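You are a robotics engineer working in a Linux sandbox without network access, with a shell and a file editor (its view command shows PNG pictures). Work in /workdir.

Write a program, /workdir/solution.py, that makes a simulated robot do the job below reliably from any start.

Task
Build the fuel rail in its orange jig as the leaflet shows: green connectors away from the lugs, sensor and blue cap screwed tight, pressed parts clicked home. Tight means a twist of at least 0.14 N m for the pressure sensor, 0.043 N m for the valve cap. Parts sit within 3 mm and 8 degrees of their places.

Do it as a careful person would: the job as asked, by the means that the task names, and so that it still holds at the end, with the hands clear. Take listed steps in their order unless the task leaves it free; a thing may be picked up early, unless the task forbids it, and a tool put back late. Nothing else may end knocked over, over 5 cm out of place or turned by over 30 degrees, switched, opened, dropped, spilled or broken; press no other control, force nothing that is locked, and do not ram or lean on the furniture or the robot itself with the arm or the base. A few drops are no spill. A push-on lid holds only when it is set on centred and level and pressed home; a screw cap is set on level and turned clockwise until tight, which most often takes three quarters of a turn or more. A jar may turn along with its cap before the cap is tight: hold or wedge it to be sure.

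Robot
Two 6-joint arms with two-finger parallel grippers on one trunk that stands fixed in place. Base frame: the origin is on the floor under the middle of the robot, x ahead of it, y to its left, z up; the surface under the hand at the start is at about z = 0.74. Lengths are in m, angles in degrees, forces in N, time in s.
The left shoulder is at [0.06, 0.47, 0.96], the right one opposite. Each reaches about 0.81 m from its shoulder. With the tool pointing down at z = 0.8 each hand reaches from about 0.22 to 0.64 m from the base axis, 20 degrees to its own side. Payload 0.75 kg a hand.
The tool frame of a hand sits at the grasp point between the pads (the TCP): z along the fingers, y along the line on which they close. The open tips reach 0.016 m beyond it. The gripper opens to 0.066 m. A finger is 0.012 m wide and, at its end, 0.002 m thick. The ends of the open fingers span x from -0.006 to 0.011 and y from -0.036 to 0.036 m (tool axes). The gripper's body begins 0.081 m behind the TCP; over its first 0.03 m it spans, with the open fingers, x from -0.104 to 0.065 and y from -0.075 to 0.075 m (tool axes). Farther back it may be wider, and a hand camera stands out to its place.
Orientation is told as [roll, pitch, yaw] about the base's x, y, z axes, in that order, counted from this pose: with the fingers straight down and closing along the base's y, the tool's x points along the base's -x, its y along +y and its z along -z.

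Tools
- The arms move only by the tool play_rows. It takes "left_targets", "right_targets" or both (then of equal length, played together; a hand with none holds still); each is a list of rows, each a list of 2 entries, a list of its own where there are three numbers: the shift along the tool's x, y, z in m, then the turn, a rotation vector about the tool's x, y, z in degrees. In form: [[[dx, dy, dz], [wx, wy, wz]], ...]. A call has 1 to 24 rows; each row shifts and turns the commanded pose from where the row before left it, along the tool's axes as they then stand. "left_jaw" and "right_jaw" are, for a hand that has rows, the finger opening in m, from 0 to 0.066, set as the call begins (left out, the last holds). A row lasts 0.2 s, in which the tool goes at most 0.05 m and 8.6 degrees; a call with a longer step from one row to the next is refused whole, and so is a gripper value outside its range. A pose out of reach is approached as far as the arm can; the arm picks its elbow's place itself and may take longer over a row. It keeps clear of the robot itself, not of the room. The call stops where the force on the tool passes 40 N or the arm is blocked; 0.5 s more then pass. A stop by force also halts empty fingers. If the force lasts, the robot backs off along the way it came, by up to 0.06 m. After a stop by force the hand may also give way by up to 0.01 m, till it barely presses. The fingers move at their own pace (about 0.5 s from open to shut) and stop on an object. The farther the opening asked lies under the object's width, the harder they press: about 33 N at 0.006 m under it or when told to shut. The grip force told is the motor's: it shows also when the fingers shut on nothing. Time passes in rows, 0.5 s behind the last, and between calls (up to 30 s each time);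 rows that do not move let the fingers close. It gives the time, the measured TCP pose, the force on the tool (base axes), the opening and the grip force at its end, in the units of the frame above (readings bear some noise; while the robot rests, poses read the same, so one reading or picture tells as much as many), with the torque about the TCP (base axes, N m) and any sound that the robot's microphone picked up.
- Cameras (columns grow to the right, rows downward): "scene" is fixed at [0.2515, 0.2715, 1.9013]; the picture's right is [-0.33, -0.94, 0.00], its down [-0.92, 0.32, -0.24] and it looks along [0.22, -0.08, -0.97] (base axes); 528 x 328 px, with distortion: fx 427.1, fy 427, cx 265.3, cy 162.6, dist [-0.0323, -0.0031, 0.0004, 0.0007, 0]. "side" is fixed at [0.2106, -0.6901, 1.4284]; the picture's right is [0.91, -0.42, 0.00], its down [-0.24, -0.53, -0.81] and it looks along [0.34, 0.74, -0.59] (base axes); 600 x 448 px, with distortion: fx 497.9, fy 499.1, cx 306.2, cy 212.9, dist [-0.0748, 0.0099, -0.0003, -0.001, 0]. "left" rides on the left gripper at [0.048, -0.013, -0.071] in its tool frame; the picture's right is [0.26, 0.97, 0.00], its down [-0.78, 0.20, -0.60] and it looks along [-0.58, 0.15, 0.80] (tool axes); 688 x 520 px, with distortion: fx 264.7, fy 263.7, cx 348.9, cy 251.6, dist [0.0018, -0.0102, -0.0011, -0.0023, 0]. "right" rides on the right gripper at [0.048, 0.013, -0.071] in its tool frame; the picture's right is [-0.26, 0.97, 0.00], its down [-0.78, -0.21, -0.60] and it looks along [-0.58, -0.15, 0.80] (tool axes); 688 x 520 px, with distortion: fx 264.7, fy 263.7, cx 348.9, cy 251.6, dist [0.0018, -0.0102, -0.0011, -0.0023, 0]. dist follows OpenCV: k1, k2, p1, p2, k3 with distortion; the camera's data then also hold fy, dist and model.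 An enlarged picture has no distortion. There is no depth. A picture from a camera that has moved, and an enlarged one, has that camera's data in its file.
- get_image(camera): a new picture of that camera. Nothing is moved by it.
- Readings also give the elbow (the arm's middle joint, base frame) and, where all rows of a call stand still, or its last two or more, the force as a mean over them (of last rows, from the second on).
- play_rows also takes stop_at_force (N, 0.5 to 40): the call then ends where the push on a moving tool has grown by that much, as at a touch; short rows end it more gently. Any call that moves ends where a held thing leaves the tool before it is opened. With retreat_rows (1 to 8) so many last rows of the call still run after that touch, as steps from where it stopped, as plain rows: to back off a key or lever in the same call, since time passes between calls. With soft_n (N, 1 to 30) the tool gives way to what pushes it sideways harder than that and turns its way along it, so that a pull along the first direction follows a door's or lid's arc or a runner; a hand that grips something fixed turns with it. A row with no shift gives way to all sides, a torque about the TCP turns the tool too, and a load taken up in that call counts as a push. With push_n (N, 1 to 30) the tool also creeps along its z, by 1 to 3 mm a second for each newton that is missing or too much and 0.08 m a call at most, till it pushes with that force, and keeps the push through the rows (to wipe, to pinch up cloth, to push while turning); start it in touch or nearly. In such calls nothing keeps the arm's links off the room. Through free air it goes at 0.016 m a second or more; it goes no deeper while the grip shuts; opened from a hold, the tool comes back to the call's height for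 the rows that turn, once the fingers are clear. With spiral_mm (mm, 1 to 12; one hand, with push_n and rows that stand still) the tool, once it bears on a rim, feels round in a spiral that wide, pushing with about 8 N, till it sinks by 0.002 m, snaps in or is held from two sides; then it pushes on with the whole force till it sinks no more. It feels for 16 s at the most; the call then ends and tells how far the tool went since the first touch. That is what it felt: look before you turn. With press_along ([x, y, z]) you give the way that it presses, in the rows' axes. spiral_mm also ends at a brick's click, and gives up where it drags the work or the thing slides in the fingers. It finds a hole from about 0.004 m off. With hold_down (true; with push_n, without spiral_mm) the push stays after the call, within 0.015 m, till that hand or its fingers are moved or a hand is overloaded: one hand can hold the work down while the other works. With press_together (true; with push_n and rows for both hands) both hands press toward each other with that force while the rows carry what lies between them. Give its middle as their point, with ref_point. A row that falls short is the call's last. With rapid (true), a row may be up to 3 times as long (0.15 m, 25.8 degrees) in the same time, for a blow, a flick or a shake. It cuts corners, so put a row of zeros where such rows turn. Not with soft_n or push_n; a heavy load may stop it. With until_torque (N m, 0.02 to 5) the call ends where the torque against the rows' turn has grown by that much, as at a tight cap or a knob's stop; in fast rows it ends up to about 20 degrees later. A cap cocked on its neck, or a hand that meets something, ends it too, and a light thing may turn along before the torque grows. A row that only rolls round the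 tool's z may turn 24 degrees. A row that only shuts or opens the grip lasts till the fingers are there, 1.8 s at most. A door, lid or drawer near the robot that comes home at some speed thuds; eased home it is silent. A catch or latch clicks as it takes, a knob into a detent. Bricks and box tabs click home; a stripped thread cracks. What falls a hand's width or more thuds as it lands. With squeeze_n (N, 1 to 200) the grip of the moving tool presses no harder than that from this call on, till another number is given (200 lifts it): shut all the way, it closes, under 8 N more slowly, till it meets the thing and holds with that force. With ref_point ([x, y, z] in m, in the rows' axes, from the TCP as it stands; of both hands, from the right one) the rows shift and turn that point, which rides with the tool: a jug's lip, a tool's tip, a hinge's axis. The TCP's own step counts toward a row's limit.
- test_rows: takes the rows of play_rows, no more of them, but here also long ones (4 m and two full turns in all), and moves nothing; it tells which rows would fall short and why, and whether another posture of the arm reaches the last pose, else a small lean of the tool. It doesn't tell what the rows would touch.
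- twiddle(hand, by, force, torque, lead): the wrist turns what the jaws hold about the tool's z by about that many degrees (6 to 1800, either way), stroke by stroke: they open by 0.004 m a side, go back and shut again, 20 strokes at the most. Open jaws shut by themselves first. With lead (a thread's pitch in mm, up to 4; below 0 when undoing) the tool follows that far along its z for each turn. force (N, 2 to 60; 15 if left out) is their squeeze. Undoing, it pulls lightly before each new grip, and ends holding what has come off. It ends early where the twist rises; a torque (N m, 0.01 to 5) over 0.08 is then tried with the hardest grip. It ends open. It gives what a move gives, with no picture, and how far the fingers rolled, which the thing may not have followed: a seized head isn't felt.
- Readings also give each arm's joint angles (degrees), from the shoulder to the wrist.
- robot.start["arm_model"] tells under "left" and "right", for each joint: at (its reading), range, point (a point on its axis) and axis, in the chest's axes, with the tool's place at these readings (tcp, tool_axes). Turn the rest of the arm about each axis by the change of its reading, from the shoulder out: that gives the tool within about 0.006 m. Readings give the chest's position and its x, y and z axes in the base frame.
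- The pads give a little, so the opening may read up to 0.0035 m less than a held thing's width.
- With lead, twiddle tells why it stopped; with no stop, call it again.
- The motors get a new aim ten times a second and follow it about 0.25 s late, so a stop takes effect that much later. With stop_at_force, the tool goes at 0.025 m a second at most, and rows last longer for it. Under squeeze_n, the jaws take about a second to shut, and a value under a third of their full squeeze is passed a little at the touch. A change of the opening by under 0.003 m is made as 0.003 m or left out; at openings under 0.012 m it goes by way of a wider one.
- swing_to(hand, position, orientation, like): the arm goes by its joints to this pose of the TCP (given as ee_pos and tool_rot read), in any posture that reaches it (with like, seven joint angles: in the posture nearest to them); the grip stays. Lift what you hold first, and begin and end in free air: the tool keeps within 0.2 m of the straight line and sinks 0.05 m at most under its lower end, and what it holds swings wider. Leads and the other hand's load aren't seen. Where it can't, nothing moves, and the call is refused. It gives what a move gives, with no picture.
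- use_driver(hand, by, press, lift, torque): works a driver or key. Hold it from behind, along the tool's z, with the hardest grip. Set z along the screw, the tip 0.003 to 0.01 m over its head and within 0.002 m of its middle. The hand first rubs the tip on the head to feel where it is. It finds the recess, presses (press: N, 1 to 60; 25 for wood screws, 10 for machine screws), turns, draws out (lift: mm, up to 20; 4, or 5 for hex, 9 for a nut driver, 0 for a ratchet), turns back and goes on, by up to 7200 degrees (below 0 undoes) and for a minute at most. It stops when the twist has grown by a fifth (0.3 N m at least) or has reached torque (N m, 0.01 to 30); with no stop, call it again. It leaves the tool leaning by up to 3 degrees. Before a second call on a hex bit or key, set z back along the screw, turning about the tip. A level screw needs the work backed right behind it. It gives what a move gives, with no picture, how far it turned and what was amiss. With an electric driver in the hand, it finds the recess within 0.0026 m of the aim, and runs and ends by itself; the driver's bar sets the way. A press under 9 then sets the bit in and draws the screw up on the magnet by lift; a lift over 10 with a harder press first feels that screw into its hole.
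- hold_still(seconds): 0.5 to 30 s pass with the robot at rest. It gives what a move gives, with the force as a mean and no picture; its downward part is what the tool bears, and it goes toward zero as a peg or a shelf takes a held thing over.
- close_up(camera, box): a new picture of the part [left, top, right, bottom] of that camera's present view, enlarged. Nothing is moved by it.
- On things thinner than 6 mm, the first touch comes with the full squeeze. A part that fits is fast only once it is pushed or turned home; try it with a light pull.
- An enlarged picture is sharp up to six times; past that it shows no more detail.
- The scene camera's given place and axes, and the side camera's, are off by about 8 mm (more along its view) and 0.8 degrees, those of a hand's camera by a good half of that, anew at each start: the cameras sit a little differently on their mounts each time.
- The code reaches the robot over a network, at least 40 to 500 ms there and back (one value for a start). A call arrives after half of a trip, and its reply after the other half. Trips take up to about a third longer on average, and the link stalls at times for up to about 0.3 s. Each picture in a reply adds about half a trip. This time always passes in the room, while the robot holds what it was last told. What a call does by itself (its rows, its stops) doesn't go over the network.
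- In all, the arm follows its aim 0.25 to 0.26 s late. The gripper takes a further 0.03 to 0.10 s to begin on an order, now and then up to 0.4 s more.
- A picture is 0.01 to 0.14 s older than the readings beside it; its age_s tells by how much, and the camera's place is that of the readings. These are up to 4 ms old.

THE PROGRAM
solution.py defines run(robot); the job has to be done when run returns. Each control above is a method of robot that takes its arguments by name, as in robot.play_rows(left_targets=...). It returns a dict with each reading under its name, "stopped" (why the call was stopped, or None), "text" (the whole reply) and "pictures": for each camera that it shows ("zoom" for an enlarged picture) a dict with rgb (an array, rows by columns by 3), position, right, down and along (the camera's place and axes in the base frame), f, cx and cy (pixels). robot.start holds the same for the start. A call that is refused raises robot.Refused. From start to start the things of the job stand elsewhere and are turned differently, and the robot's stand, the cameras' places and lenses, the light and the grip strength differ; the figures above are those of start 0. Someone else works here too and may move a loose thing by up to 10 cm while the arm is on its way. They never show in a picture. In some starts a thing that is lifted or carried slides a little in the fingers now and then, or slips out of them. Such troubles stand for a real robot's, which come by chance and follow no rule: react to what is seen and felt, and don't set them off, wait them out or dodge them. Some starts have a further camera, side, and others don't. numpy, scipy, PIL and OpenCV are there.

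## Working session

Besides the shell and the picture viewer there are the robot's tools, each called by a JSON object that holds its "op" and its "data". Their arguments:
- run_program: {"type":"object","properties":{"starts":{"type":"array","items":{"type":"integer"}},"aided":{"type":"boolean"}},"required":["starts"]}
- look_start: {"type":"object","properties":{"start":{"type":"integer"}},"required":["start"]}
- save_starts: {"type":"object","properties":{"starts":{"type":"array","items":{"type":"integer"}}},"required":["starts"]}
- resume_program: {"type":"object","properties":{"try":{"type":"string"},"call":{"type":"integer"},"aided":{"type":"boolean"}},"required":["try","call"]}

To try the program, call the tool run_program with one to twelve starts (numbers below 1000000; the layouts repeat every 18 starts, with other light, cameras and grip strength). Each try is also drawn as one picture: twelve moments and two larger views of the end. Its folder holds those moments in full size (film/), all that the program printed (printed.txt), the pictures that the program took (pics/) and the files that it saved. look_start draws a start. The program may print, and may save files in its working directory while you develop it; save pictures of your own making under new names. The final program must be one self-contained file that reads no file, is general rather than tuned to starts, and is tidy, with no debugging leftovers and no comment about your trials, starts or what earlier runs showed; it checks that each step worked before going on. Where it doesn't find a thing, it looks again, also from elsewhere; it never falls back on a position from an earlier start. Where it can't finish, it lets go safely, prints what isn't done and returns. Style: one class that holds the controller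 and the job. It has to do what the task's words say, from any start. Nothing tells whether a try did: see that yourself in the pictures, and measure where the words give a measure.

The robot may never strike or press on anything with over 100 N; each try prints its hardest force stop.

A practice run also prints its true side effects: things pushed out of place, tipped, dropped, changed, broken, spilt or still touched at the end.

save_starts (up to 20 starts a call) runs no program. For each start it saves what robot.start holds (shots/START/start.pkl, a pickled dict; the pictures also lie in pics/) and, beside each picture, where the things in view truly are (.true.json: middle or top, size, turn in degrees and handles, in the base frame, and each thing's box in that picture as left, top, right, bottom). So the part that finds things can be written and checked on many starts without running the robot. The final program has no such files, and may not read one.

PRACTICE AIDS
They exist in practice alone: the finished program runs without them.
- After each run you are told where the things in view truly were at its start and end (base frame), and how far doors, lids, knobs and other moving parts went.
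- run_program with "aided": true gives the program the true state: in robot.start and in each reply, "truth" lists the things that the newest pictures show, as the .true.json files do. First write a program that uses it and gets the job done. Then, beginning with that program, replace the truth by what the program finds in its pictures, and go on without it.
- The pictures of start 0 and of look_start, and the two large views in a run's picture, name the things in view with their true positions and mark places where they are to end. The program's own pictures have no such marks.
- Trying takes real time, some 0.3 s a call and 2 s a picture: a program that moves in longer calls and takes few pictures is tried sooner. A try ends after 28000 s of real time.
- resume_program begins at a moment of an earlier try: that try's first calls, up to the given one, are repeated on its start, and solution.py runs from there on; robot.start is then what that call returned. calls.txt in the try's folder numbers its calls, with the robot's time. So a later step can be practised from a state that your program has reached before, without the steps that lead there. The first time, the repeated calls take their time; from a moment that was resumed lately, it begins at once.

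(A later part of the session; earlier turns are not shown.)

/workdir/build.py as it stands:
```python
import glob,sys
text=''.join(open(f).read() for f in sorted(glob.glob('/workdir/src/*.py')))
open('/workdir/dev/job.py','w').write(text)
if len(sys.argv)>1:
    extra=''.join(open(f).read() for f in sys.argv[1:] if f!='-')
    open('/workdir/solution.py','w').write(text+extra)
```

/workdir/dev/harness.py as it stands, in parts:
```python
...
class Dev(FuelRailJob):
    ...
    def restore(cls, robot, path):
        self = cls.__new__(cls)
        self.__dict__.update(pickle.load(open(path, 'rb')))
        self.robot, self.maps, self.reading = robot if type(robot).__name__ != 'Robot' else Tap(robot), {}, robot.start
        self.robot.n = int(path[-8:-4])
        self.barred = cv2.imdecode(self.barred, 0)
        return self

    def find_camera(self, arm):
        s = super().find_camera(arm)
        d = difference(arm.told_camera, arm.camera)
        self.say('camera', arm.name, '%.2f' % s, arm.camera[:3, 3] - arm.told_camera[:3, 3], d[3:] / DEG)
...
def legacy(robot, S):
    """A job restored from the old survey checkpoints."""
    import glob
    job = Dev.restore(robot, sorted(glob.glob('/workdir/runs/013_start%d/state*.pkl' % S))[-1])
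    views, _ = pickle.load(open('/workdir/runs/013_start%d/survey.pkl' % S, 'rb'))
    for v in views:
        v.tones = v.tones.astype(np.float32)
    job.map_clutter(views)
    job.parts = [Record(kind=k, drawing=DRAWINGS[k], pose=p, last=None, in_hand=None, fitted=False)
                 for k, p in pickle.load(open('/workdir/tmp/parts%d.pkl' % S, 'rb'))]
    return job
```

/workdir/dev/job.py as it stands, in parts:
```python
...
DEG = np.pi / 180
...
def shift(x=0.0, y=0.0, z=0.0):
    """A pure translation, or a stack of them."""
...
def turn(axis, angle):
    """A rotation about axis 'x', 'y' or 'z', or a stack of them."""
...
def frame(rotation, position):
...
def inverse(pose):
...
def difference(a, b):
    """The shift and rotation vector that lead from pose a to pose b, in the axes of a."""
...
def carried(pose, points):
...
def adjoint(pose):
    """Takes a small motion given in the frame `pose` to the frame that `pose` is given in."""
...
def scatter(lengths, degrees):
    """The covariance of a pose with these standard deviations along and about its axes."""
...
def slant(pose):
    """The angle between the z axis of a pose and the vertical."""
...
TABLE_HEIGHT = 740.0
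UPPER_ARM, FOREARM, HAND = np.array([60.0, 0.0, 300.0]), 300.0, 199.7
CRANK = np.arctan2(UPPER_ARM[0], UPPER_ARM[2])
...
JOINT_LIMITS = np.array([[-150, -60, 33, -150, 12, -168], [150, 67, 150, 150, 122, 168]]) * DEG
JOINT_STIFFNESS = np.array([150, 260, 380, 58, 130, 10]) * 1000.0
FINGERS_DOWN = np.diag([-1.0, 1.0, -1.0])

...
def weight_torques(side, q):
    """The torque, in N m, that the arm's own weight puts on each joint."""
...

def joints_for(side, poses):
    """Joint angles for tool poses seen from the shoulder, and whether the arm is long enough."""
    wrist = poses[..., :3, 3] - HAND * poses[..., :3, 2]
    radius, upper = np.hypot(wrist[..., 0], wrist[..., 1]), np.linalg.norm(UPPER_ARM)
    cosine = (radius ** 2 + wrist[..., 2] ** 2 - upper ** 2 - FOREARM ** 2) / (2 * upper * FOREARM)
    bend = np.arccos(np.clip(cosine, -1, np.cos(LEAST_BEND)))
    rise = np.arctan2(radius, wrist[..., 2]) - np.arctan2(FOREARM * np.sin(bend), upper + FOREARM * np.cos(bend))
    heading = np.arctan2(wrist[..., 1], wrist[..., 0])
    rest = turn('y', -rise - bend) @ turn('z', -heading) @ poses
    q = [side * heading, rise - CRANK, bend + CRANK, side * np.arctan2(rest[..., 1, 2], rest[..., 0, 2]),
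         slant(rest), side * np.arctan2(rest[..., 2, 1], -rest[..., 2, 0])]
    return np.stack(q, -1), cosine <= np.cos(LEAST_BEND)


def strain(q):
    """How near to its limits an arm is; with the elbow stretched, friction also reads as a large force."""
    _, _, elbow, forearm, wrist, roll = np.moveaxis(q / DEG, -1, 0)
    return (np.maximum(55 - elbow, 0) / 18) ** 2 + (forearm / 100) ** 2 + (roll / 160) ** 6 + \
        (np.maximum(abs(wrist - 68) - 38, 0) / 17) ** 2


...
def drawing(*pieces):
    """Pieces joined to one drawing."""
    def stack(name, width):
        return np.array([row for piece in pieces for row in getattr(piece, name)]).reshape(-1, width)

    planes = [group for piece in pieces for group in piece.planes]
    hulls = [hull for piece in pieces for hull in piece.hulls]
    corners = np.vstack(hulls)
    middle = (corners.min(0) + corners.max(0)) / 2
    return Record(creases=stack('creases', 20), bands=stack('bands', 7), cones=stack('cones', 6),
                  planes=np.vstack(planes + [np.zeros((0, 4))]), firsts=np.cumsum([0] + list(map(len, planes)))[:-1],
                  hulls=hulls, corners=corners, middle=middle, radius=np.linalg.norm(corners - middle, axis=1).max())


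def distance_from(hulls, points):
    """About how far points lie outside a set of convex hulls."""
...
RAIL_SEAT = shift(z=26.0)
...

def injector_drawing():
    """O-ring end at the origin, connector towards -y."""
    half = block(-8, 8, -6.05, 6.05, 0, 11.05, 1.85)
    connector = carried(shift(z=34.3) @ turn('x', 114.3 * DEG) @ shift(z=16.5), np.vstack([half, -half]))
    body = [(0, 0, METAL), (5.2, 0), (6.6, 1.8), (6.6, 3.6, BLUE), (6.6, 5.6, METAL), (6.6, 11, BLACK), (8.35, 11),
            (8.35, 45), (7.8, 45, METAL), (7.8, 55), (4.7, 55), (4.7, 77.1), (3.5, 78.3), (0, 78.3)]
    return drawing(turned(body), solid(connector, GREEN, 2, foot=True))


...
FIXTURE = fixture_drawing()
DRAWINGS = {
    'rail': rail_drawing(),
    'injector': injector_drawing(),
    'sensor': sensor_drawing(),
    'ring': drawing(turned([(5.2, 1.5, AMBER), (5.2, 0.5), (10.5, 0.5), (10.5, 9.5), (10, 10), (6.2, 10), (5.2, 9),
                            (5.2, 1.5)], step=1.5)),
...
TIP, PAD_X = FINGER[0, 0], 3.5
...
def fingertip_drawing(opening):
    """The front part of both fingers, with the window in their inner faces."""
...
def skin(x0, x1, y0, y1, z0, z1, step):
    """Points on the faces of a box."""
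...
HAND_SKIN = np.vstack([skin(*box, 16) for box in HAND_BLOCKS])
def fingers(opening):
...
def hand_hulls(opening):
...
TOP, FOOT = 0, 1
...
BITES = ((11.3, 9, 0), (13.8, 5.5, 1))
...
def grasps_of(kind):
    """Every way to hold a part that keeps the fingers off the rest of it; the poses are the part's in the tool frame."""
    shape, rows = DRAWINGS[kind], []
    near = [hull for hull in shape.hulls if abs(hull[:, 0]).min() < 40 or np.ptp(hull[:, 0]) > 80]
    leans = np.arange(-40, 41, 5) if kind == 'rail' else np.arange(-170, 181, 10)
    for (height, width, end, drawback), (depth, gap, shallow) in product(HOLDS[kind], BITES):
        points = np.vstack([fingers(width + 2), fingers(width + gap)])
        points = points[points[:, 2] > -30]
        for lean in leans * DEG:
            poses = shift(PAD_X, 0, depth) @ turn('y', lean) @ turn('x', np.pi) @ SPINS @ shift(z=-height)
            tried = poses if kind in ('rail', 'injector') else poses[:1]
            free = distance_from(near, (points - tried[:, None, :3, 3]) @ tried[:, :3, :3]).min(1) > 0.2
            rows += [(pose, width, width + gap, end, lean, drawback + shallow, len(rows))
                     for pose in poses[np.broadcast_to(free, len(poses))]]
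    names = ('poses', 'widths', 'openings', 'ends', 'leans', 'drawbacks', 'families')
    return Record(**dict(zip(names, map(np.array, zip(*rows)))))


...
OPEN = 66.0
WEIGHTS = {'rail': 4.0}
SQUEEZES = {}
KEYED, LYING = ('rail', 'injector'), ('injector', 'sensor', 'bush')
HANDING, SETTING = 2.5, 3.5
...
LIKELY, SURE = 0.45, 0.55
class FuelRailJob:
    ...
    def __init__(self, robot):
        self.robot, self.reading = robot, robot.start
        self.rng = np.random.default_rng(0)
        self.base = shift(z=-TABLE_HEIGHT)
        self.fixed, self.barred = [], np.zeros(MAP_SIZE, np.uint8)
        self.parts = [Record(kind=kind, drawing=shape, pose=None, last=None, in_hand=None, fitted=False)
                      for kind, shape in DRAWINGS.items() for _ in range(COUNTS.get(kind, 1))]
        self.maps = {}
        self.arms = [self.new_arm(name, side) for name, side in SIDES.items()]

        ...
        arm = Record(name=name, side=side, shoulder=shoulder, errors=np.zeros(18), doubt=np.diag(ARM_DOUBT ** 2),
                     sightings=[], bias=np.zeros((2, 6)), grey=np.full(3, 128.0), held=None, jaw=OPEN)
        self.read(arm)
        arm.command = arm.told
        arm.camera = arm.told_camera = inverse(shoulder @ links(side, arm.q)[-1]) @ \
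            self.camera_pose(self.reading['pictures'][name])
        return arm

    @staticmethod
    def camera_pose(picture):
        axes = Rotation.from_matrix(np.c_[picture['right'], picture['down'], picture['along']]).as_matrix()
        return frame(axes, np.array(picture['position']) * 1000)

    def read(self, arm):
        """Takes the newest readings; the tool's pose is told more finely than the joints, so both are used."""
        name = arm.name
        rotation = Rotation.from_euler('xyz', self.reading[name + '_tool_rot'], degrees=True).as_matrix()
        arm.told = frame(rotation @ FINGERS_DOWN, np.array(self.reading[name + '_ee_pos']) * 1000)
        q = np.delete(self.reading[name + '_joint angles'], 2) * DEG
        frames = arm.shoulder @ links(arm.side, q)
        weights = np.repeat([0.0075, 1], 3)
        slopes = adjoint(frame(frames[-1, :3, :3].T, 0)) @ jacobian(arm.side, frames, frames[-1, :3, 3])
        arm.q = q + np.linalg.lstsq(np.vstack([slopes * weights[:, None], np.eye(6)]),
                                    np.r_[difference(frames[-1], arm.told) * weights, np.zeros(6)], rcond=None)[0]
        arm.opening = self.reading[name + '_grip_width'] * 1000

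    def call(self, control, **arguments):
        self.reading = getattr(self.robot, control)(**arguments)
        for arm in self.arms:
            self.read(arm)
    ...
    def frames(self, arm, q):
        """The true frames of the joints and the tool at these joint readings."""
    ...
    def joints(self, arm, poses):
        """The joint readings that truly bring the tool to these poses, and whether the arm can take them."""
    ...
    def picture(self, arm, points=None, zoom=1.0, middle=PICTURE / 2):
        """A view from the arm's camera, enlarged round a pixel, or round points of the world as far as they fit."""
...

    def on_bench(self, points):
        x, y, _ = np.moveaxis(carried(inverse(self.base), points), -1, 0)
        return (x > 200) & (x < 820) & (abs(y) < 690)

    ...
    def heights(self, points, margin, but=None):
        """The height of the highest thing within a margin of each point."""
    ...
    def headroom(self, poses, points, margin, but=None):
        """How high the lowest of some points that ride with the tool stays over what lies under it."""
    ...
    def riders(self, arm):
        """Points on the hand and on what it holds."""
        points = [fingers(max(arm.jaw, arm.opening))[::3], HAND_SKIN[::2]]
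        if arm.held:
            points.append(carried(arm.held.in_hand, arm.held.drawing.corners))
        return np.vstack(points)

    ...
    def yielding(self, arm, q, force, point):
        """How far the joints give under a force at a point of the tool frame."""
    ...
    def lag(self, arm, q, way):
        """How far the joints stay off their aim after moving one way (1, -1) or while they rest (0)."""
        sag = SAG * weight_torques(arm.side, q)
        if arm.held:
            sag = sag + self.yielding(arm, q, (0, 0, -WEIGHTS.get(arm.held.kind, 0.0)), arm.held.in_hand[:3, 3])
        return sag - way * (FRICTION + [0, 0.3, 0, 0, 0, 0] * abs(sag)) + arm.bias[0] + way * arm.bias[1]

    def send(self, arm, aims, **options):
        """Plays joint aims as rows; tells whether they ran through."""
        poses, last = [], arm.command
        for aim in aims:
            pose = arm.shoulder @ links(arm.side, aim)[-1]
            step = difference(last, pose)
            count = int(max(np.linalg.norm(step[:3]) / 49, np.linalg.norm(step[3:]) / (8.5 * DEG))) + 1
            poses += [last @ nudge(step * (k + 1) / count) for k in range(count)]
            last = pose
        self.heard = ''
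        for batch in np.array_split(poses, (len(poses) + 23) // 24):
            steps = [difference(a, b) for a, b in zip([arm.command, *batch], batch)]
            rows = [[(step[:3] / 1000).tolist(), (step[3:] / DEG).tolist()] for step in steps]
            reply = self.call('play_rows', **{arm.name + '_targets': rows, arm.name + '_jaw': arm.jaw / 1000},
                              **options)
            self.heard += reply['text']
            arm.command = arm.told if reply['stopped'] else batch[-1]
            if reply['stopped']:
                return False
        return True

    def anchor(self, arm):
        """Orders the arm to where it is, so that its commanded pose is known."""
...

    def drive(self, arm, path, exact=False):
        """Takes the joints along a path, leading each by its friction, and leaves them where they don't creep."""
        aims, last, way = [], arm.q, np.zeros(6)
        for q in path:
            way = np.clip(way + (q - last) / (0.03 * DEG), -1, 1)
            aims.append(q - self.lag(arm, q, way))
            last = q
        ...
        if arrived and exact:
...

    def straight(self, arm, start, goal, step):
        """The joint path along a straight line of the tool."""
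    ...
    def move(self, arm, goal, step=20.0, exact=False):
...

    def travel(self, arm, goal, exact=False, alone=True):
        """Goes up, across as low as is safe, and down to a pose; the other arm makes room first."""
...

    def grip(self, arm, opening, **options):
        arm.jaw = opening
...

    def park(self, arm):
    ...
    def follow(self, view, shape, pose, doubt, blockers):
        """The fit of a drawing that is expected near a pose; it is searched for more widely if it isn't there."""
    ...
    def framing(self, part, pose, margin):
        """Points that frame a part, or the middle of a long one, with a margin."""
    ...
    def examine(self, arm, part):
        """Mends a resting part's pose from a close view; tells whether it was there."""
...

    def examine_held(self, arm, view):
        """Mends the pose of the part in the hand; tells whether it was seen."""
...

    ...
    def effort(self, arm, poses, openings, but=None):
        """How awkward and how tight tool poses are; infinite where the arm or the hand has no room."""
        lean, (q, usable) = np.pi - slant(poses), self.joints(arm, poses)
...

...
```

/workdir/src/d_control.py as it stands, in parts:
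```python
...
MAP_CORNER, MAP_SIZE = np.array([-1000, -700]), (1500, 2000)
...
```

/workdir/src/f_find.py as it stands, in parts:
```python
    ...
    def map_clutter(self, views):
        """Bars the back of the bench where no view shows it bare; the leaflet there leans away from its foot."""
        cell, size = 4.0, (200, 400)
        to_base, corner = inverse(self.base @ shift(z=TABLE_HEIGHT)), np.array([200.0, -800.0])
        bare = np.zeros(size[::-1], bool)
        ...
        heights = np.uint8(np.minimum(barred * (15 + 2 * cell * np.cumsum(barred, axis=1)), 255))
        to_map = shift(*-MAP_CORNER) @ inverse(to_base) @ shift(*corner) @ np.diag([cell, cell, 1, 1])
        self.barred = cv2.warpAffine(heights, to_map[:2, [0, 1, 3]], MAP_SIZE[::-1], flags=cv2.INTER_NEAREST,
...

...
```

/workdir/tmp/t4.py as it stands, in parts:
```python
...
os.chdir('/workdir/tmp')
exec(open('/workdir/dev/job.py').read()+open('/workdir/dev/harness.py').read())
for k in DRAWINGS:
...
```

View /workdir/tmp/a.png

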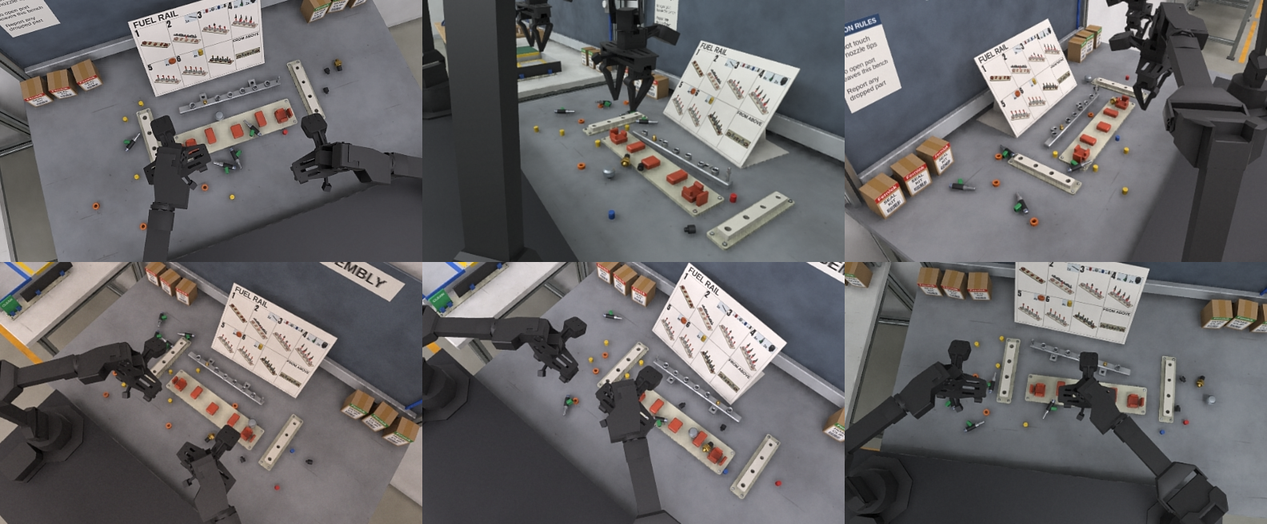

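```bash
cd /workdir && python3 - <<'EOF'
import re
def sub(path, old, new):
    s=open(path).read()
    assert s.count(old)==1,(path,old,s.count(old))
    open(path,'w').write(s.replace(old,new))
sub('src/a_base.py','''def joints_for(side, poses):''','''def shoulder_load(q, weight):
    """The torque, in N m, on the shoulder from the arm's own weight and from one in the hand."""
    _, shoulder, elbow, forearm, wrist, _ = np.moveaxis(q, -1, 0)
    dip = shoulder + elbow
    hand = np.cos(wrist) * np.sin(dip) + np.sin(wrist) * np.cos(forearm) * np.cos(dip)
    return ((5.58 + 0.306 * weight) * np.sin(shoulder + CRANK) + (2.8 + 0.3 * weight) * np.sin(dip) +
            (0.47 + 0.21 * weight) * hand)


def joints_for(side, poses):''')
sub('src/a_base.py','''FINGERS_DOWN = np''','''SHOULDER_LIFTS = 8.9
FINGERS_DOWN = np''')
sub('src/a_base.py','(np.maximum(55 - elbow, 0) / 18) ** 2','(np.maximum(56 - elbow, 0) / 12) ** 2')
sub('src/b_shapes.py','np.arange(-40, 41, 5)','np.arange(-50, 51, 5)')
sub('src/d_control.py','''            sag = sag + self.yielding(arm, q, (0, 0, -WEIGHTS.get(arm.held.kind, 0.0)), arm.held.in_hand[:3, 3])
''','''            sag = sag + self.yielding(arm, q, (0, 0, -arm.held.weight), arm.held.in_hand[:3, 3])
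''')
sub('src/d_control.py','''pose=None, last=None, in_hand=None, fitted=False)
''','''weight=WEIGHTS.get(kind, 0.2), pose=None, last=None, fitted=False)
''')
sub('src/d_control.py','''            arm.command = arm.told if reply['stopped'] else batch[-1]
            if reply['stopped']:
                return False
''','''            arm.command = batch[-1]
            if reply['stopped'] or np.linalg.norm(arm.command[:3, 3] - arm.told[:3, 3]) > 45:
                self.anchor(arm)
                return False
''')
sub('src/d_control.py','''    def drive(self, arm, path, exact=False):
        """Takes the joints along a path, leading each by its friction, and leaves them where they don't creep."""
        aims, last, way = [], arm.q, np.zeros(6)
        for q in path:
''','''    def overloaded(self, arm, q):
        return arm.held is not None and shoulder_load(q, arm.held.weight) > SHOULDER_LIFTS + 0.25

    def spared(self, arm, path):
        """Far out, the shoulder holds a heavy load but can't raise it: there the elbow has to make the height."""
        eased = [arm.q]
        for q in path:
            if q[1] < eased[-1][1] and self.overloaded(arm, eased[-1]):
                wanted, held = self.frames(arm, q), np.r_[q[0], eased[-1][1], q[2:]]
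                for _ in range(4):
                    elbow, wrist = self.frames(arm, held)[[2, 4], :3, 3]
                    held[2] += (wrist[2] - wanted[4, 2, 3]) / np.linalg.norm((wrist - elbow)[:2])
                    held[2] = max(held[2], JOINT_LIMITS[0, 2] + 5 * DEG)
                q = self.joints(arm, shift(*(self.frames(arm, held)[4, :3, 3] - wanted[4, :3, 3])) @ wanted[-1])[0]
                q[1] = held[1]
            eased.append(q)
        return eased[1:]

    def drive(self, arm, path, exact=False):
        """Takes the joints along a path, leading each by its friction, and leaves them where they don't creep."""
        aims, last, way = [], arm.q, np.zeros(6)
        for q in self.spared(arm, path):
''')
s=open('src/d_control.py').read()
i,j=s.index('    def travel('),s.index('    def grip(')
s=s[:i]+'''    def route(self, arm, goal):
        """The joint path up, across as low as is safe, and down to a pose."""
        start, riders = self.pose(arm), self.riders(arm)
        for level in np.arange(min(start[2, 3], goal[2, 3]), 450, 12):
            tops = [shift(z=max(level - pose[2, 3], 0)) @ pose for pose in (start, goal)]
            a, b = self.joints(arm, np.array(tops))[0]
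            probes = np.array([self.pose(arm, q) for q in self.spared(arm, np.linspace(a, b, 16))])
            steps = np.array([difference(u, v) for u, v in zip(probes, probes[1:])])
            length = np.linalg.norm(steps[:, :3], axis=1).sum()
            if self.headroom(probes, riders, 20).min() > min(22, 8 + length / 8):
                break
        pace = 0.5 if arm.held and arm.held.weight > 1 else 1.0
        count = int(max(length / 42, np.linalg.norm(steps[:, 3:], axis=1).sum() / (7.8 * DEG)) / pace) + 1
        path = self.straight(arm, start, tops[0], 35 * pace) if tops[0][2, 3] > start[2, 3] else []
        path += list(np.linspace(a, b, count + 1)[1:])
        if tops[1][2, 3] > goal[2, 3]:
            path += self.straight(arm, tops[1], goal, 30 * pace)
        before = path[-2] if len(path) > 1 else arm.q
        return path[:-1] + [0.75 * path[-1] + 0.25 * before, path[-1]]

    def travel(self, arm, goal, exact=False, alone=True):
        """Goes to a pose after the other arm has made room; a stop by the joints' friction is tried again."""
        if alone:
            self.park(self.other(arm))
        for _ in range(4):
            if self.drive(arm, self.route(arm, goal), exact):
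                return True
            if arm.held and not self.holds(arm):
                break
        return False

'''+s[j:]
open('src/d_control.py','w').write(s)
sub('src/d_control.py','''            points.append(carried(arm.held.in_hand, arm.held.drawing.corners))''','''            points.append(carried(arm.held.in_hand, arm.held.drawing.skin))''')
sub('src/b_shapes.py','''                  hulls=hulls, corners=corners, middle=middle, radius=np.linalg.norm(corners - middle, axis=1).max())''',
'''                  hulls=hulls, corners=corners, skin=np.vstack([corners, stack('creases', 20)[::4, :3]]), middle=middle,
                  radius=np.linalg.norm(corners - middle, axis=1).max())''')
sub('dev/harness.py',"pose=p, last=None, in_hand=None, fitted=False)","pose=p, last=None, weight=WEIGHTS.get(k, 0.2), fitted=False)")
sub('dev/harness.py',"""        self.barred = cv2.imdecode(self.barred, 0)
""","""        self.barred = cv2.imdecode(self.barred, 0)
        for part in self.parts:
            part.drawing = DRAWINGS[part.kind]
            part.weight = WEIGHTS.get(part.kind, 0.2)
        self.fixed = [(FIXTURE, np.eye(4))]
""")
EOF
cat > src/g_handle.py <<'EOF'

    # ------------------------------------------------------------ choosing grasps

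    def effort(self, arm, poses, openings, part):
        """How awkward and how tight tool poses are; infinite where the arm or the hand has no room."""
        lean, (q, usable) = np.pi - slant(poses), self.joints(arm, poses)
        usable &= lean < 52 * DEG
        stretched = (shoulder_load(q, part.weight) > SHOULDER_LIFTS) * (1 + np.maximum(8 - q[:, 2] / 8 / DEG, 0) ** 2)
        cost, openings = np.where(usable, 2 * lean + strain(q) + stretched, np.inf), np.broadcast_to(openings, len(q))
        for opening in np.unique(openings[usable]):
            rows = usable & (openings == opening)
            for margin, price in ((1, np.inf), (3, 1.5), (6, 0.4)):
                cost[rows] += np.where(self.headroom(poses[rows], fingers(opening), margin, part) < 0.8, price, 0)
            room = self.headroom(poses[rows], HAND_SKIN, 8, part)
            cost[rows] += np.where(room < 6, np.inf, np.maximum(25 - room, 0) / 25)
        return cost

    def delivery_effort(self, arm, poses):
        """The effort of taking what the arm holds to these tool poses."""
        cost = self.effort(arm, poses, grasps_of(arm.held.kind).openings[arm.held.grasp], arm.held)
        if self.overloaded(arm, arm.q):
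            cost[self.joints(arm, poses)[0][:, 1] < arm.q[1] + 0.5 * DEG] = np.inf
        return cost

    @staticmethod
    def askew(kind, leans):
        """The drawback of fitting a part whose axis leans against the hand's."""
        return 0.0 if kind == 'rail' else np.where(abs(leans) < 41 * DEG, (leans / (12 * DEG)) ** 2, np.inf)

    def fitting_efforts(self, part, seat):
        """For each arm and grasp, the effort of fitting the part with it."""
        grasps = grasps_of(part.kind)
        drawbacks = np.where(grasps.ends == TOP, grasps.drawbacks + self.askew(part.kind, grasps.leans), np.inf)
        costs, rows = np.array([drawbacks, drawbacks]), np.isfinite(drawbacks)
        for arm, cost in zip(self.arms, costs):
            cost[rows] += self.effort(arm, seat @ inverse(grasps.poses[rows]), grasps.openings[rows], part)
            if part.kind not in KEYED:
                np.minimum.at(cost, grasps.families, cost.copy())
                cost[:] = cost[grasps.families]
        return costs

    def picking_efforts(self, part, pose, fitting):
        """For each arm and grasp, the effort of picking the part up at a pose and of all that has to follow."""
        grasps, costs = grasps_of(part.kind), []
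        poses, stands = pose @ inverse(grasps.poses), (part.kind not in LYING) & (abs(grasps.leans) < 41 * DEG)
        for arm, own, other in zip(self.arms, fitting, fitting[::-1]):
            own = np.where(shoulder_load(self.joints(arm, poses)[0], part.weight) > SHOULDER_LIFTS, np.inf, own)
            handing = np.where((grasps.ends == FOOT) & (abs(grasps.leans) > 55 * DEG), HANDING + other.min(), np.inf)
            setting = SETTING + np.where(stands | (part.kind == 'rail'), 0, HANDING) + fitting.min()
            costs.append(self.effort(arm, poses, grasps.openings, part) + grasps.drawbacks +
                         np.min([own, handing, setting], axis=0))
        return np.array(costs)

    def plan_meeting(self, giver, fitting):
        """The other arm's best grasp on what the giver holds, its effort, and where the giver should hold it out."""
        part, taker, best = giver.held, self.other(giver), Record(cost=np.inf)
        grasps, costs = grasps_of(part.kind), fitting[self.arms.index(taker)].copy()
        takes, rows = part.in_hand @ inverse(grasps.poses), np.argsort(costs)[:150]
        for opening in np.unique(grasps.openings[rows]):
            same = rows[grasps.openings[rows] == opening]
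            points = np.vstack([fingers(opening), fingers(opening - 9), HAND_SKIN[::2]])
            points = points @ np.swapaxes(takes[same, :3, :3], 1, 2) + takes[same, None, :3, 3]
            gaps = distance_from(hand_hulls(giver.opening + 3), points).min(1)
            costs[same] += np.where(gaps > 1.5, 4 / np.maximum(gaps, 1.5), np.inf)
        lean, heading, yaw = self.rng.uniform((0, -np.pi, -np.pi), (80 * DEG, np.pi, np.pi), (4000, 3)).T
        spots = carried(self.base, self.rng.uniform((290, -90, 80), (460, 90, 190), (4000, 3)) + (0, 0, TABLE_HEIGHT))
        poses = shift(*spots.T) @ turn('z', heading) @ turn('x', lean) @ turn('z', yaw) @ frame(FINGERS_DOWN, 0)
        for grasp in rows[np.argsort(costs[rows])[:8]]:
            cost, hands = costs[grasp] + spots[:, 2] / 150, ((giver, poses), (taker, poses @ takes[grasp]))
            for arm, options in hands:
                q, usable = self.joints(arm, options)
                cost = cost + np.where(usable, strain(q) + 0.3 * (np.pi - slant(options)) ** 4, np.inf)
            for k in np.argsort(cost)[:20]:
                if cost[k] < best.cost and all(self.headroom(options[k], self.riders(arm), 30) > 25
                                               for arm, options in hands):
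                    best = Record(cost=cost[k], grasp=grasp, pose=poses[k], fitting=costs[grasp])
        return best

    def plan_setting(self, arm, fitting):
        """A free place on the table for what the arm holds, from which it is best taken further."""
        part, count = arm.held, 20000
        tilts = (90,) if part.kind in LYING else (0,) if part.kind in ('rail', 'ring') else (0, 90, 180)
        spins = {'rail': 360, 'injector': 180, 'sensor': 60}.get(part.kind, 15)
        rests = np.array([turn('y', tilt * DEG) @ turn('z', spin * DEG) for tilt in tilts
                          for spin in range(0, 360, spins)])
        rests[:, 2, 3] = 0.3 - (part.drawing.corners @ rests[:, 2, :3].T).min(0)
        hands = rests @ inverse(part.in_hand)
        awry = abs(hands[:, 2, 1]) + np.where(np.pi - slant(hands) < 52 * DEG, 0, 9)
        rests = rests[awry < awry.min() + 0.1]
        spots = np.c_[self.rng.uniform(240, 700, count), self.rng.normal(0, 260, count), np.zeros(count)]
        poses = shift(*(carried(self.base, spots) * (1, 1, 0)).T) @ turn('z', self.rng.uniform(0, 2 * np.pi, count)) @ \
            rests[self.rng.integers(len(rests), size=count)]
        q, usable = self.joints(arm, poses @ inverse(part.in_hand))
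        poses = poses[usable & (strain(q) < 4) & ((q[:, 1] > arm.q[1]) | ~np.bool_(self.overloaded(arm, arm.q)))][:2500]
        points = part.drawing.skin[::3] @ np.swapaxes(poses[:, :3, :3], 1, 2) + poses[:, None, :3, 3]
        free = (self.heights(points, 22) == 0) & self.on_bench(points, 30)
        poses = poses[free.all(1)]
        costs = self.delivery_effort(arm, poses @ inverse(part.in_hand))
        order = np.argsort(costs + self.rng.uniform(0, 2.5, len(costs)))
        options = [(cost / 2 + self.picking_efforts(part, pose, fitting).min(), k)
                   for k, cost, pose in zip(order[:40], costs[order], poses[order]) if np.isfinite(cost)]
        return poses[min(options)[1]] if options else None

    # ------------------------------------------------------------ handling

    def holds(self, arm):
        return arm.held is not None and arm.opening > grasps_of(arm.held.kind).widths[arm.held.grasp] - 6

    def standoff(self, arm, pose, part):
        """A pose back along the tool's axis, with room for the hand, from which the camera sees the work."""
        poses = pose @ shift(z=-np.arange(50, 130, 10))
        return poses[np.argmax(self.headroom(poses, self.riders(arm), 5, part) > 6)]

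    def close_on(self, arm, part, grasp, pose):
        """Comes in along the tool's axis and shuts the fingers on a part; gives its pose in the hand, if it is there."""
        grasps = grasps_of(part.kind)
        arm.jaw, planned = grasps.openings[grasp], grasps.poses[grasp]
        goal = pose @ inverse(planned)
        near = goal @ shift(z=-30)
        if self.drive(arm, self.straight(arm, self.pose(arm), near, 20) + self.straight(arm, near, goal, 6), True):
            spot = carried(inverse(planned), (PAD_X, 0, BITES[0][0]))
            miss = carried(inverse(self.pose(arm)) @ pose, spot) - carried(planned, spot)
            self.grip(arm, 0.0, squeeze_n=SQUEEZES.get(part.kind, 200))
            if -6 < arm.opening - grasps.widths[grasp] < 2.5:
                return shift(*miss * (1, 0, 1)) @ planned
        self.grip(arm, grasps.openings[grasp])
        self.move(arm, self.pose(arm) @ shift(z=-40), 12)
        return None

    def let_go(self, arm, back=40):
        """Opens the fingers and draws them back along their axis."""
        part, arm.held = arm.held, None
        self.grip(arm, grasps_of(part.kind).openings[part.grasp])
        self.move(arm, self.pose(arm) @ shift(z=-back), 12)

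    def pick(self, part, fitting):
        """Picks a part up with the grasp that suits what follows, after a close look at it."""
        grasps, arm = grasps_of(part.kind), None
        for _ in range(4):
            costs, poses = self.picking_efforts(part, part.pose, fitting), part.pose @ inverse(grasps.poses)
            if arm:
                swings = np.arccos(np.clip(((poses[:, :3, :3] * self.pose(arm)[:3, :3]).sum((1, 2)) - 1) / 2, -1, 1))
                costs += 0.7
                costs[self.arms.index(arm)] += np.minimum(swings, 0.7) - 0.7
            index, grasp = np.unravel_index(costs.argmin(), costs.shape)
            if np.isinf(costs.min()):
                return
            if arm is self.arms[index] and swings[grasp] < 0.7:
                break
            arm = self.arms[index]
            arm.jaw = min(grasps.openings[grasp] + 20, OPEN)
            self.travel(arm, self.standoff(arm, poses[grasp], part))
            if not self.examine(arm, part):
                part.last, part.pose = part.pose, None
                return
        in_hand = self.close_on(arm, part, grasp, part.pose)
        if in_hand is not None:
            arm.held, part.in_hand, part.grasp, part.last, part.pose = part, in_hand, grasp, part.pose, None
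            self.move(arm, shift(z=30) @ self.pose(arm), 8)

    def put_down(self, arm, fitting):
        part, pose = arm.held, self.plan_setting(arm, fitting)
        if pose is None:
            pose = part.last
        if self.travel(arm, shift(z=20) @ pose @ inverse(part.in_hand)) and self.holds(arm):
            self.examine_held(arm, self.picture(arm, self.framing(part, self.pose(arm) @ part.in_hand, 8), 3))
            self.move(arm, pose @ inverse(part.in_hand), 4, True)
            part.pose = pose
            self.let_go(arm)

    def hand_over(self, giver, meeting):
        """The giver holds the part out by its foot, and the other hand takes it by its top."""
        part, taker = giver.held, self.other(giver)
        grasps = grasps_of(part.kind)
        if not (self.travel(giver, meeting.pose) and self.holds(giver)):
            return
        pose = self.pose(giver) @ part.in_hand
        goal, taker.jaw = pose @ inverse(grasps.poses[meeting.grasp]), min(grasps.openings[meeting.grasp] + 20, OPEN)
        self.travel(taker, goal @ shift(z=-130), alone=False)
        self.move(taker, goal @ shift(z=-50), 30)
        view = self.picture(taker, self.framing(part, pose, 8), 3)
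        fit = self.follow(view, part.drawing, pose, self.grip_doubt(part, 1.0),
                          [(fingertip_drawing(giver.opening), self.pose(giver))])
        in_hand = self.close_on(taker, part, meeting.grasp, fit.pose) if fit.merit > LIKELY else None
        if in_hand is None:
            self.move(taker, goal @ shift(z=-130), 30)
            return
        self.let_go(giver, 110)
        taker.held, part.in_hand, part.grasp = part, in_hand, meeting.grasp
EOF
python3 - <<'EOF'
def sub(path, old, new):
    s=open(path).read()
    assert s.count(old)==1,(path,old,s.count(old))
    open(path,'w').write(s.replace(old,new))
sub('/workdir/src/d_control.py','''    def on_bench(self, points):
        x, y, _ = np.moveaxis(carried(inverse(self.base), points), -1, 0)
        return (x > 200) & (x < 820) & (abs(y) < 690)''','''    def on_bench(self, points, margin=0.0):
        x, y, _ = np.moveaxis(carried(inverse(self.base), points), -1, 0)
        return (x > 200 + margin) & (x < 820 - margin) & (abs(y) < 690 - margin)''')
s=open('/workdir/src/f_find.py').read()
i=s.index('    def examine_held')
s=s[:i]+'''    @staticmethod
    def grip_doubt(part, adrift):
        """How far a held part may be from where it is thought to be, in a hand whose own place is this uncertain."""
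        to_middle = adjoint(shift(*-part.drawing.middle) @ inverse(part.in_hand) @ shift(PAD_X, 0, BITES[0][0]))
        return to_middle @ (scatter((0.6, 0.3, 1.0), (1.5, 4.0, 2.0)) + scatter(adrift, 0)) @ to_middle.T

    def examine_held(self, arm, view):
        """Mends the pose of the part in the hand; tells whether it was seen."""
        part, tool = arm.held, view.pose @ inverse(arm.camera)
        fit = self.follow(view, part.drawing, tool @ part.in_hand, self.grip_doubt(part, 0.0), [])
        if fit.merit > LIKELY:
            part.in_hand = inverse(tool) @ fit.pose
        return fit.merit > LIKELY
'''
open('/workdir/src/f_find.py','w').write(s)
EOF
cat > tmp/t5.py <<'EOF'
import sys,os,json,time
os.chdir('/workdir/tmp')
exec(open('/workdir/dev/job.py').read()+open('/workdir/dev/harness.py').read())
g=grasps_of('rail')
for S in map(int,sys.argv[1:]):
    job=legacy(Record(start=None,n=0),S)
    p=job.parts[0]
    if S==0: print([ (shoulder_load(a.q,0), weight_torques(a.side,a.q)[1]) for a in job.arms])
    fitting=job.fitting_efforts(p,RAIL_SEAT)
    print('start',S,'fitting',fitting.min(1))
    for hop in range(4):
        t=time.process_time()
        c=job.picking_efforts(p,p.pose,fitting)
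        a,k=np.unravel_index(c.argmin(),c.shape); arm=job.arms[a]
        T=p.pose@inverse(g.poses[k]); q=job.joints(arm,T)[0]
        B=inverse(job.base)@p.pose
        print('  at',B[:2,3].round(),'yaw %.0f'%(np.arctan2(B[1,0],B[0,0])/DEG),'cost',c.min(1),'arm',a,'lean %.0f'%(g.leans[k]/DEG),'q',(q/DEG).round(),'load %.1f'%shoulder_load(q,4))
        arm.held,p.in_hand,p.grasp,p.pose,arm.q=p,g.poses[k],k,None,q
        arm.q=job.spared(arm,job.straight(arm,T,shift(z=30)@T,8))[-1]
        own=job.delivery_effort(arm,(RAIL_SEAT@inverse(p.in_hand))[None])[0]
        if own<fitting.min()+SETTING:
            pose=RAIL_SEAT
        else: pose=job.plan_setting(arm,fitting)
        if pose is None: print('  NO PLACE'); break
        goal=shift(z=20)@pose@inverse(p.in_hand)
        path=job.spared(arm,job.route(arm,goal))
        P=np.array([job.pose(arm,q) for q in path])
        print('     own %.1f'%own,'rows',len(path),'end miss',difference(goal,P[-1])[:3],'headroom',job.headroom(P,job.riders(arm),10).min().round(),'top %.0f'%P[:,2,3].max(),'elbow min %.0f'%(np.min(path,0)[2]/DEG),'q end',(path[-1]/DEG).round(),'load %.1f'%shoulder_load(path[-1],4),'tilt max %.1f'%(slant(P@p.in_hand).max()/DEG),'%.1fs'%(time.process_time()-t))
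        arm.held,p.pose=None,pose
        if pose is RAIL_SEAT: break
EOF
python3 build.py && python3 tmp/t5.py 0 1 2 7 9 13
```

```text
[(np.float64(1.1219829348266022), np.float64(1.1874889403685072)), (np.float64(6.146759633261335), np.float64(6.223863352971756))]
start 0 fitting [1.43 5.38]
  at [644.  70.] yaw -94 cost [9.97  inf] arm 0 lean 40 q [35. 61. 53. -6. 26.  3.] load 11.0
     own inf rows 91 end miss [ 1.17  1.37 -0.99] headroom -28.0 top 112 elbow min 38 q end [  50.   61.   49.   24.  101. -143.] load 9.6 tilt max 21.7 2.7s
  at [311.  62.] yaw 111 cost [2.12 6.45] arm 0 lean 10 q [  57.   42.   82.    8.   61. -124.] load 8.7
     own 1.5 rows 47 end miss [-0. -0. -0.] headroom 7.0 top 104 elbow min 58 q end [42. 48. 60. -6. 63. 26.] load 9.9 tilt max 6.8 0.2s
start 1 fitting [4.99 1.52]
  at [ 582. -109.] yaw -87 cost [ inf 7.34] arm 1 lean 35 q [ 32.  55.  64.  21.  30. -37.] load 10.4
     own inf rows 35 end miss [-0.  0. -0.] headroom 20.0 top 154 elbow min 41 q end [ -14.   55.   59.   23.   93. -142.] load 9.3 tilt max 15.3 1.5s
  at [ 505. -513.] yaw -17 cost [ inf 2.09] arm 1 lean 10 q [  -8.   42.   83.    9.   61. -121.] load 8.6
     own 1.5 rows 27 end miss [-0. -0. -0.] headroom 7.0 top 116 elbow min 58 q end [40. 48. 60. -3. 63.  8.] load 9.9 tilt max 5.2 0.1s
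start 2 fitting [2.23 1.35]
  at [ 345. -125.] yaw 85 cost [7.11 1.97] arm 1 lean -10 q [46. 36. 94. 14. 54. 49.] load 8.0
     own 1.6 rows 56 end miss [ 0. -0.  0.] headroom 7.0 top 114 elbow min 60 q end [  49.   47.   62.   -5.   63. -126.] load 9.8 tilt max 10.4 0.2s
start 7 fitting [2.23 1.38]
  at [562. -78.] yaw -86 cost [ inf 6.94] arm 1 lean 30 q [39. 52. 67. -7. 31. 10.] load 10.2
     own inf rows 59 end miss [ 0. -0. -0.] headroom 20.0 top 166 elbow min 42 q end [  48.   52.   63.   14.   91. -153.] load 9.2 tilt max 23.8 0.5s
  at [ 330. -103.] yaw 78 cost [6.76 2.1 ] arm 1 lean -10 q [ 56.  43.  80.  -5.  66. -19.] load 8.7
     own 1.8 rows 49 end miss [ 0. -0. -0.] headroom 7.0 top 103 elbow min 59 q end [ 44.  48.  60.   7.  64. 130.] load 9.8 tilt max 7.8 0.2s
start 9 fitting [1.37 5.73]
  at [625.  61.] yaw -102 cost [7.83  inf] arm 0 lean 45 q [ 32.  58.  63.  43.  23. -62.] load 10.6
     own inf rows 79 end miss [-0.  0.  0.] headroom -19.0 top 159 elbow min 38 q end [ -24.   56.   61.    9.  104. -166.] load 9.0 tilt max 24.5 4.9s
  at [482. 603.] yaw 175 cost [2.13  inf] arm 0 lean -10 q [-18.  36.  95.  -4.  58.  -7.] load 7.8
     own 1.8 rows 33 end miss [-0.  0. -0.] headroom 7.0 top 115 elbow min 60 q end [ 39.  47.  62.   4.  61. 139.] load 9.8 tilt max 7.6 0.1s
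start 13 fitting [9.14 0.13]
  at [ 593. -109.] yaw 78 cost [ inf 5.68] arm 1 lean 30 q [31. 53. 64.  7. 34. -3.] load 10.3
     own inf rows 68 end miss [ 0.  0. -0.] headroom 20.0 top 171 elbow min 38 q end [  59.   54.   59.   10.   97. -166.] load 9.2 tilt max 25.3 1.1s
  at [261. -42.] yaw -91 cost [4.98 0.29] arm 1 lean 0 q [  62.   35.   94.    3.   52. -101.] load 8.0
     own 0.2 rows 17 end miss [ 0.  0. -0.] headroom 7.0 top 104 elbow min 75 q end [  37.   39.   76.    4.   66. -125.] load 8.8 tilt max 0.0 0.2s
```

```bash
cd /workdir && cat > tmp/ed.py <<'EOF'
def sub(path, old, new):
    path='/workdir/'+path
    s=open(path).read()
    assert s.count(old)==1,(path,old,s.count(old))
    open(path,'w').write(s.replace(old,new))
def between(path, a, b, new):
    path='/workdir/'+path
    s=open(path).read()
    i=s.index(a); j=s.index(b,i+1) if b else len(s)
    open(path,'w').write(s[:i]+new+s[j:])
EOF
python3 - <<'EOF'
exec(open('/workdir/tmp/ed.py').read())
between('src/d_control.py','    def route(','    def grip(','''    def crossing(self, arm, start, goal, count):
        """The joint path from one pose to another; the rail is kept level on it, by turning about the wrist."""
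        path = np.linspace(*self.joints(arm, np.array([start, goal]))[0], count + 1)
        if not arm.held or arm.held.kind != 'rail':
            return list(path)
        wrists = np.array([self.pose(arm, q) for q in path]) @ shift(z=-HAND)
        up = wrists[:, :3, :3] @ arm.held.in_hand[:3, 2]
        wrists[1:-1, :3, :3] = (Rotation.from_rotvec(np.cross(up, (0, 0, 1))).as_matrix() @ wrists[:, :3, :3])[1:-1]
        return list(self.joints(arm, wrists @ shift(z=HAND))[0])

    def route(self, arm, goal):
        """The joint path up, across as low as is safe, and down to a pose, and how much headroom it lacks."""
        start, riders = self.pose(arm), self.riders(arm)
        level, lack = min(start[2, 3], goal[2, 3]), 0.0
        for _ in range(8):
            level += np.clip(lack + 2, 8, 60) * (lack > 0)
            tops = [shift(z=max(level - pose[2, 3], 0)) @ pose for pose in (start, goal)]
            probes = np.array([self.pose(arm, q) for q in self.spared(arm, self.crossing(arm, *tops, 20))])
            steps = np.array([difference(u, v) for u, v in zip(probes, probes[1:])])
            length = np.linalg.norm(steps[:, :3], axis=1).sum()
            lack = min(22, 8 + length / 8) - self.headroom(probes, riders, 20).min()
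            if lack <= 0:
                break
        pace = 0.6 if arm.held and arm.held.kind == 'rail' else 1.0
        count = int(max(length / 42, np.linalg.norm(steps[:, 3:], axis=1).sum() / (7.8 * DEG)) / pace) + 1
        path = self.straight(arm, start, tops[0], 35 * pace) if tops[0][2, 3] > start[2, 3] else []
        path += self.crossing(arm, *tops, count)[1:]
        if tops[1][2, 3] > goal[2, 3]:
            path += self.straight(arm, tops[1], goal, 30 * pace)
        before = path[-2] if len(path) > 1 else arm.q
        return path[:-1] + [0.75 * path[-1] + 0.25 * before, path[-1]], lack

    def travel(self, arm, goal, exact=False, alone=True):
        """Goes to a pose after the other arm has made room; a stop by the joints' friction is tried again."""
        if alone:
            self.park(self.other(arm))
        for _ in range(4):
            if self.drive(arm, self.route(arm, goal)[0], exact):
                return True
            if arm.held and not self.holds(arm):
                break
        return False

''')
between('src/g_handle.py','        q, usable = self.joints(arm, poses @ inverse(part.in_hand))','    # ------------------------------------------------------------ handling','''        q, usable = self.joints(arm, poses @ inverse(part.in_hand))
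        usable &= (strain(q) < 4) & (q[:, 1] > (arm.q[1] if self.overloaded(arm, arm.q) else -np.pi))
        poses, swings = poses[usable][:2500], abs(q - arm.q).max(1)[usable][:2500]
        points = part.drawing.skin[::3] @ np.swapaxes(poses[:, :3, :3], 1, 2) + poses[:, None, :3, 3]
        free = ((self.heights(points, 22) == 0) & self.on_bench(points, 30)).all(1)
        poses = poses[free]
        costs = (self.delivery_effort(arm, poses @ inverse(part.in_hand)) + swings[free]) / 2
        rows = [k for k in np.argsort(costs + self.rng.uniform(0, 1.2, len(costs)))[:40] if np.isfinite(costs[k])]
        rows.sort(key=lambda k: costs[k] + self.picking_efforts(part, poses[k], fitting).min())
        return next((pose for pose in poses[rows]
                     if self.route(arm, shift(z=20) @ pose @ inverse(part.in_hand))[1] < 8), None)

''')
sub('src/f_find.py','''        to_map = shift(*-MAP_CORNER)''','''        heights[:, 0] = 200
        to_map = shift(*-MAP_CORNER)''')
sub('src/f_find.py','cell, size = 4.0, (200, 400)','cell, size = 4.0, (215, 400)')
sub('src/f_find.py','np.array([200.0, -800.0])','np.array([140.0, -800.0])')
sub('tmp/t5.py','job.route(arm,goal))','job.route(arm,goal)[0])')
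EOF
python3 build.py && python3 tmp/t5.py 0 1 2 7 9 13
```

```text
[(np.float64(1.1219829348266022), np.float64(1.1874889403685072)), (np.float64(6.146759633261335), np.float64(6.223863352971756))]
start 0 fitting [1.43 5.38]
  at [644.  70.] yaw -94 cost [9.97  inf] arm 0 lean 40 q [35. 61. 53. -6. 26.  3.] load 11.0
     own inf rows 40 end miss [ 1.17  1.37 -0.99] headroom 20.0 top 107 elbow min 39 q end [  50.   61.   49.   24.  101. -143.] load 9.6 tilt max 1.1 1.3s
  at [311.  62.] yaw 111 cost [2.12 6.45] arm 0 lean 10 q [  57.   42.   82.    8.   61. -124.] load 8.7
     own 1.5 rows 39 end miss [-0. -0. -0.] headroom 7.0 top 107 elbow min 58 q end [42. 48. 60. -6. 63. 26.] load 9.9 tilt max 0.0 0.2s
start 1 fitting [4.99 1.52]
  at [ 582. -109.] yaw -87 cost [ inf 7.34] arm 1 lean 35 q [ 32.  55.  64.  21.  30. -37.] load 10.4
     own inf rows 26 end miss [-0.  0. -0.] headroom 20.0 top 125 elbow min 46 q end [ -14.   55.   59.   23.   93. -142.] load 9.3 tilt max 0.2 1.3s
  at [ 505. -513.] yaw -17 cost [ inf 2.09] arm 1 lean 10 q [  -8.   42.   83.    9.   61. -121.] load 8.6
     own 1.5 rows 22 end miss [-0. -0. -0.] headroom 7.0 top 105 elbow min 58 q end [40. 48. 60. -3. 63.  8.] load 9.9 tilt max 0.0 0.1s
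start 2 fitting [2.23 1.35]
  at [ 345. -125.] yaw 85 cost [7.11 1.97] arm 1 lean -10 q [46. 36. 94. 14. 54. 49.] load 8.0
     own 1.6 rows 46 end miss [ 0. -0.  0.] headroom 7.0 top 105 elbow min 61 q end [  49.   47.   62.   -5.   63. -126.] load 9.8 tilt max 0.1 0.2s
start 7 fitting [2.23 1.38]
  at [562. -78.] yaw -86 cost [ inf 6.94] arm 1 lean 30 q [39. 52. 67. -7. 31. 10.] load 10.2
     own inf rows 45 end miss [ 0.  0. -0.] headroom 20.0 top 141 elbow min 46 q end [  48.   52.   63.   14.   91. -153.] load 9.2 tilt max 0.7 0.5s
  at [ 330. -103.] yaw 78 cost [6.76 2.1 ] arm 1 lean -10 q [ 56.  43.  80.  -5.  66. -19.] load 8.7
     own 1.8 rows 57 end miss [ 0. -0. -0.] headroom 7.0 top 260 elbow min 38 q end [ 44.  48.  60.   7.  64. 130.] load 9.8 tilt max 0.0 0.2s
start 9 fitting [1.37 5.73]
  at [625.  61.] yaw -102 cost [7.83  inf] arm 0 lean 45 q [ 32.  58.  63.  43.  23. -62.] load 10.6
     own inf rows 40 end miss [-0.  0.  0.] headroom 18.0 top 159 elbow min 38 q end [ -24.   56.   61.    9.  104. -166.] load 9.0 tilt max 0.8 3.4s
  at [482. 603.] yaw 175 cost [2.13  inf] arm 0 lean -10 q [-18.  36.  95.  -4.  58.  -7.] load 7.8
     own 1.8 rows 25 end miss [-0.  0. -0.] headroom 7.0 top 102 elbow min 61 q end [ 39.  47.  62.   4.  61. 139.] load 9.8 tilt max 0.0 0.1s
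start 13 fitting [9.14 0.13]
  at [ 593. -109.] yaw 78 cost [ inf 5.68] arm 1 lean 30 q [31. 53. 64.  7. 34. -3.] load 10.3
     own inf rows 9 end miss [-2.51 -0.69  1.45] headroom 20.0 top 89 elbow min 54 q end [ 23.  53.  60.  15.  39. -19.] load 10.4 tilt max 0.2 1.1s
  at [ 633. -176.] yaw 81 cost [ inf 5.71] arm 1 lean 30 q [26. 54. 63.  1. 35.  8.] load 10.4
     own inf rows 52 end miss [ 2.62 -1.25 -1.51] headroom 20.0 top 140 elbow min 42 q end [  57.   54.   58.   15.   96. -158.] load 9.3 tilt max 0.8 1.3s
  at [265. -41.] yaw -86 cost [4.98 0.31] arm 1 lean 0 q [  62.   36.   93.    3.   52. -105.] load 8.1
     own 0.2 rows 18 end miss [ 0.  0. -0.] headroom 7.0 top 143 elbow min 72 q end [  37.   39.   76.    4.   66. -125.] load 8.8 tilt max 0.0 0.2s
```

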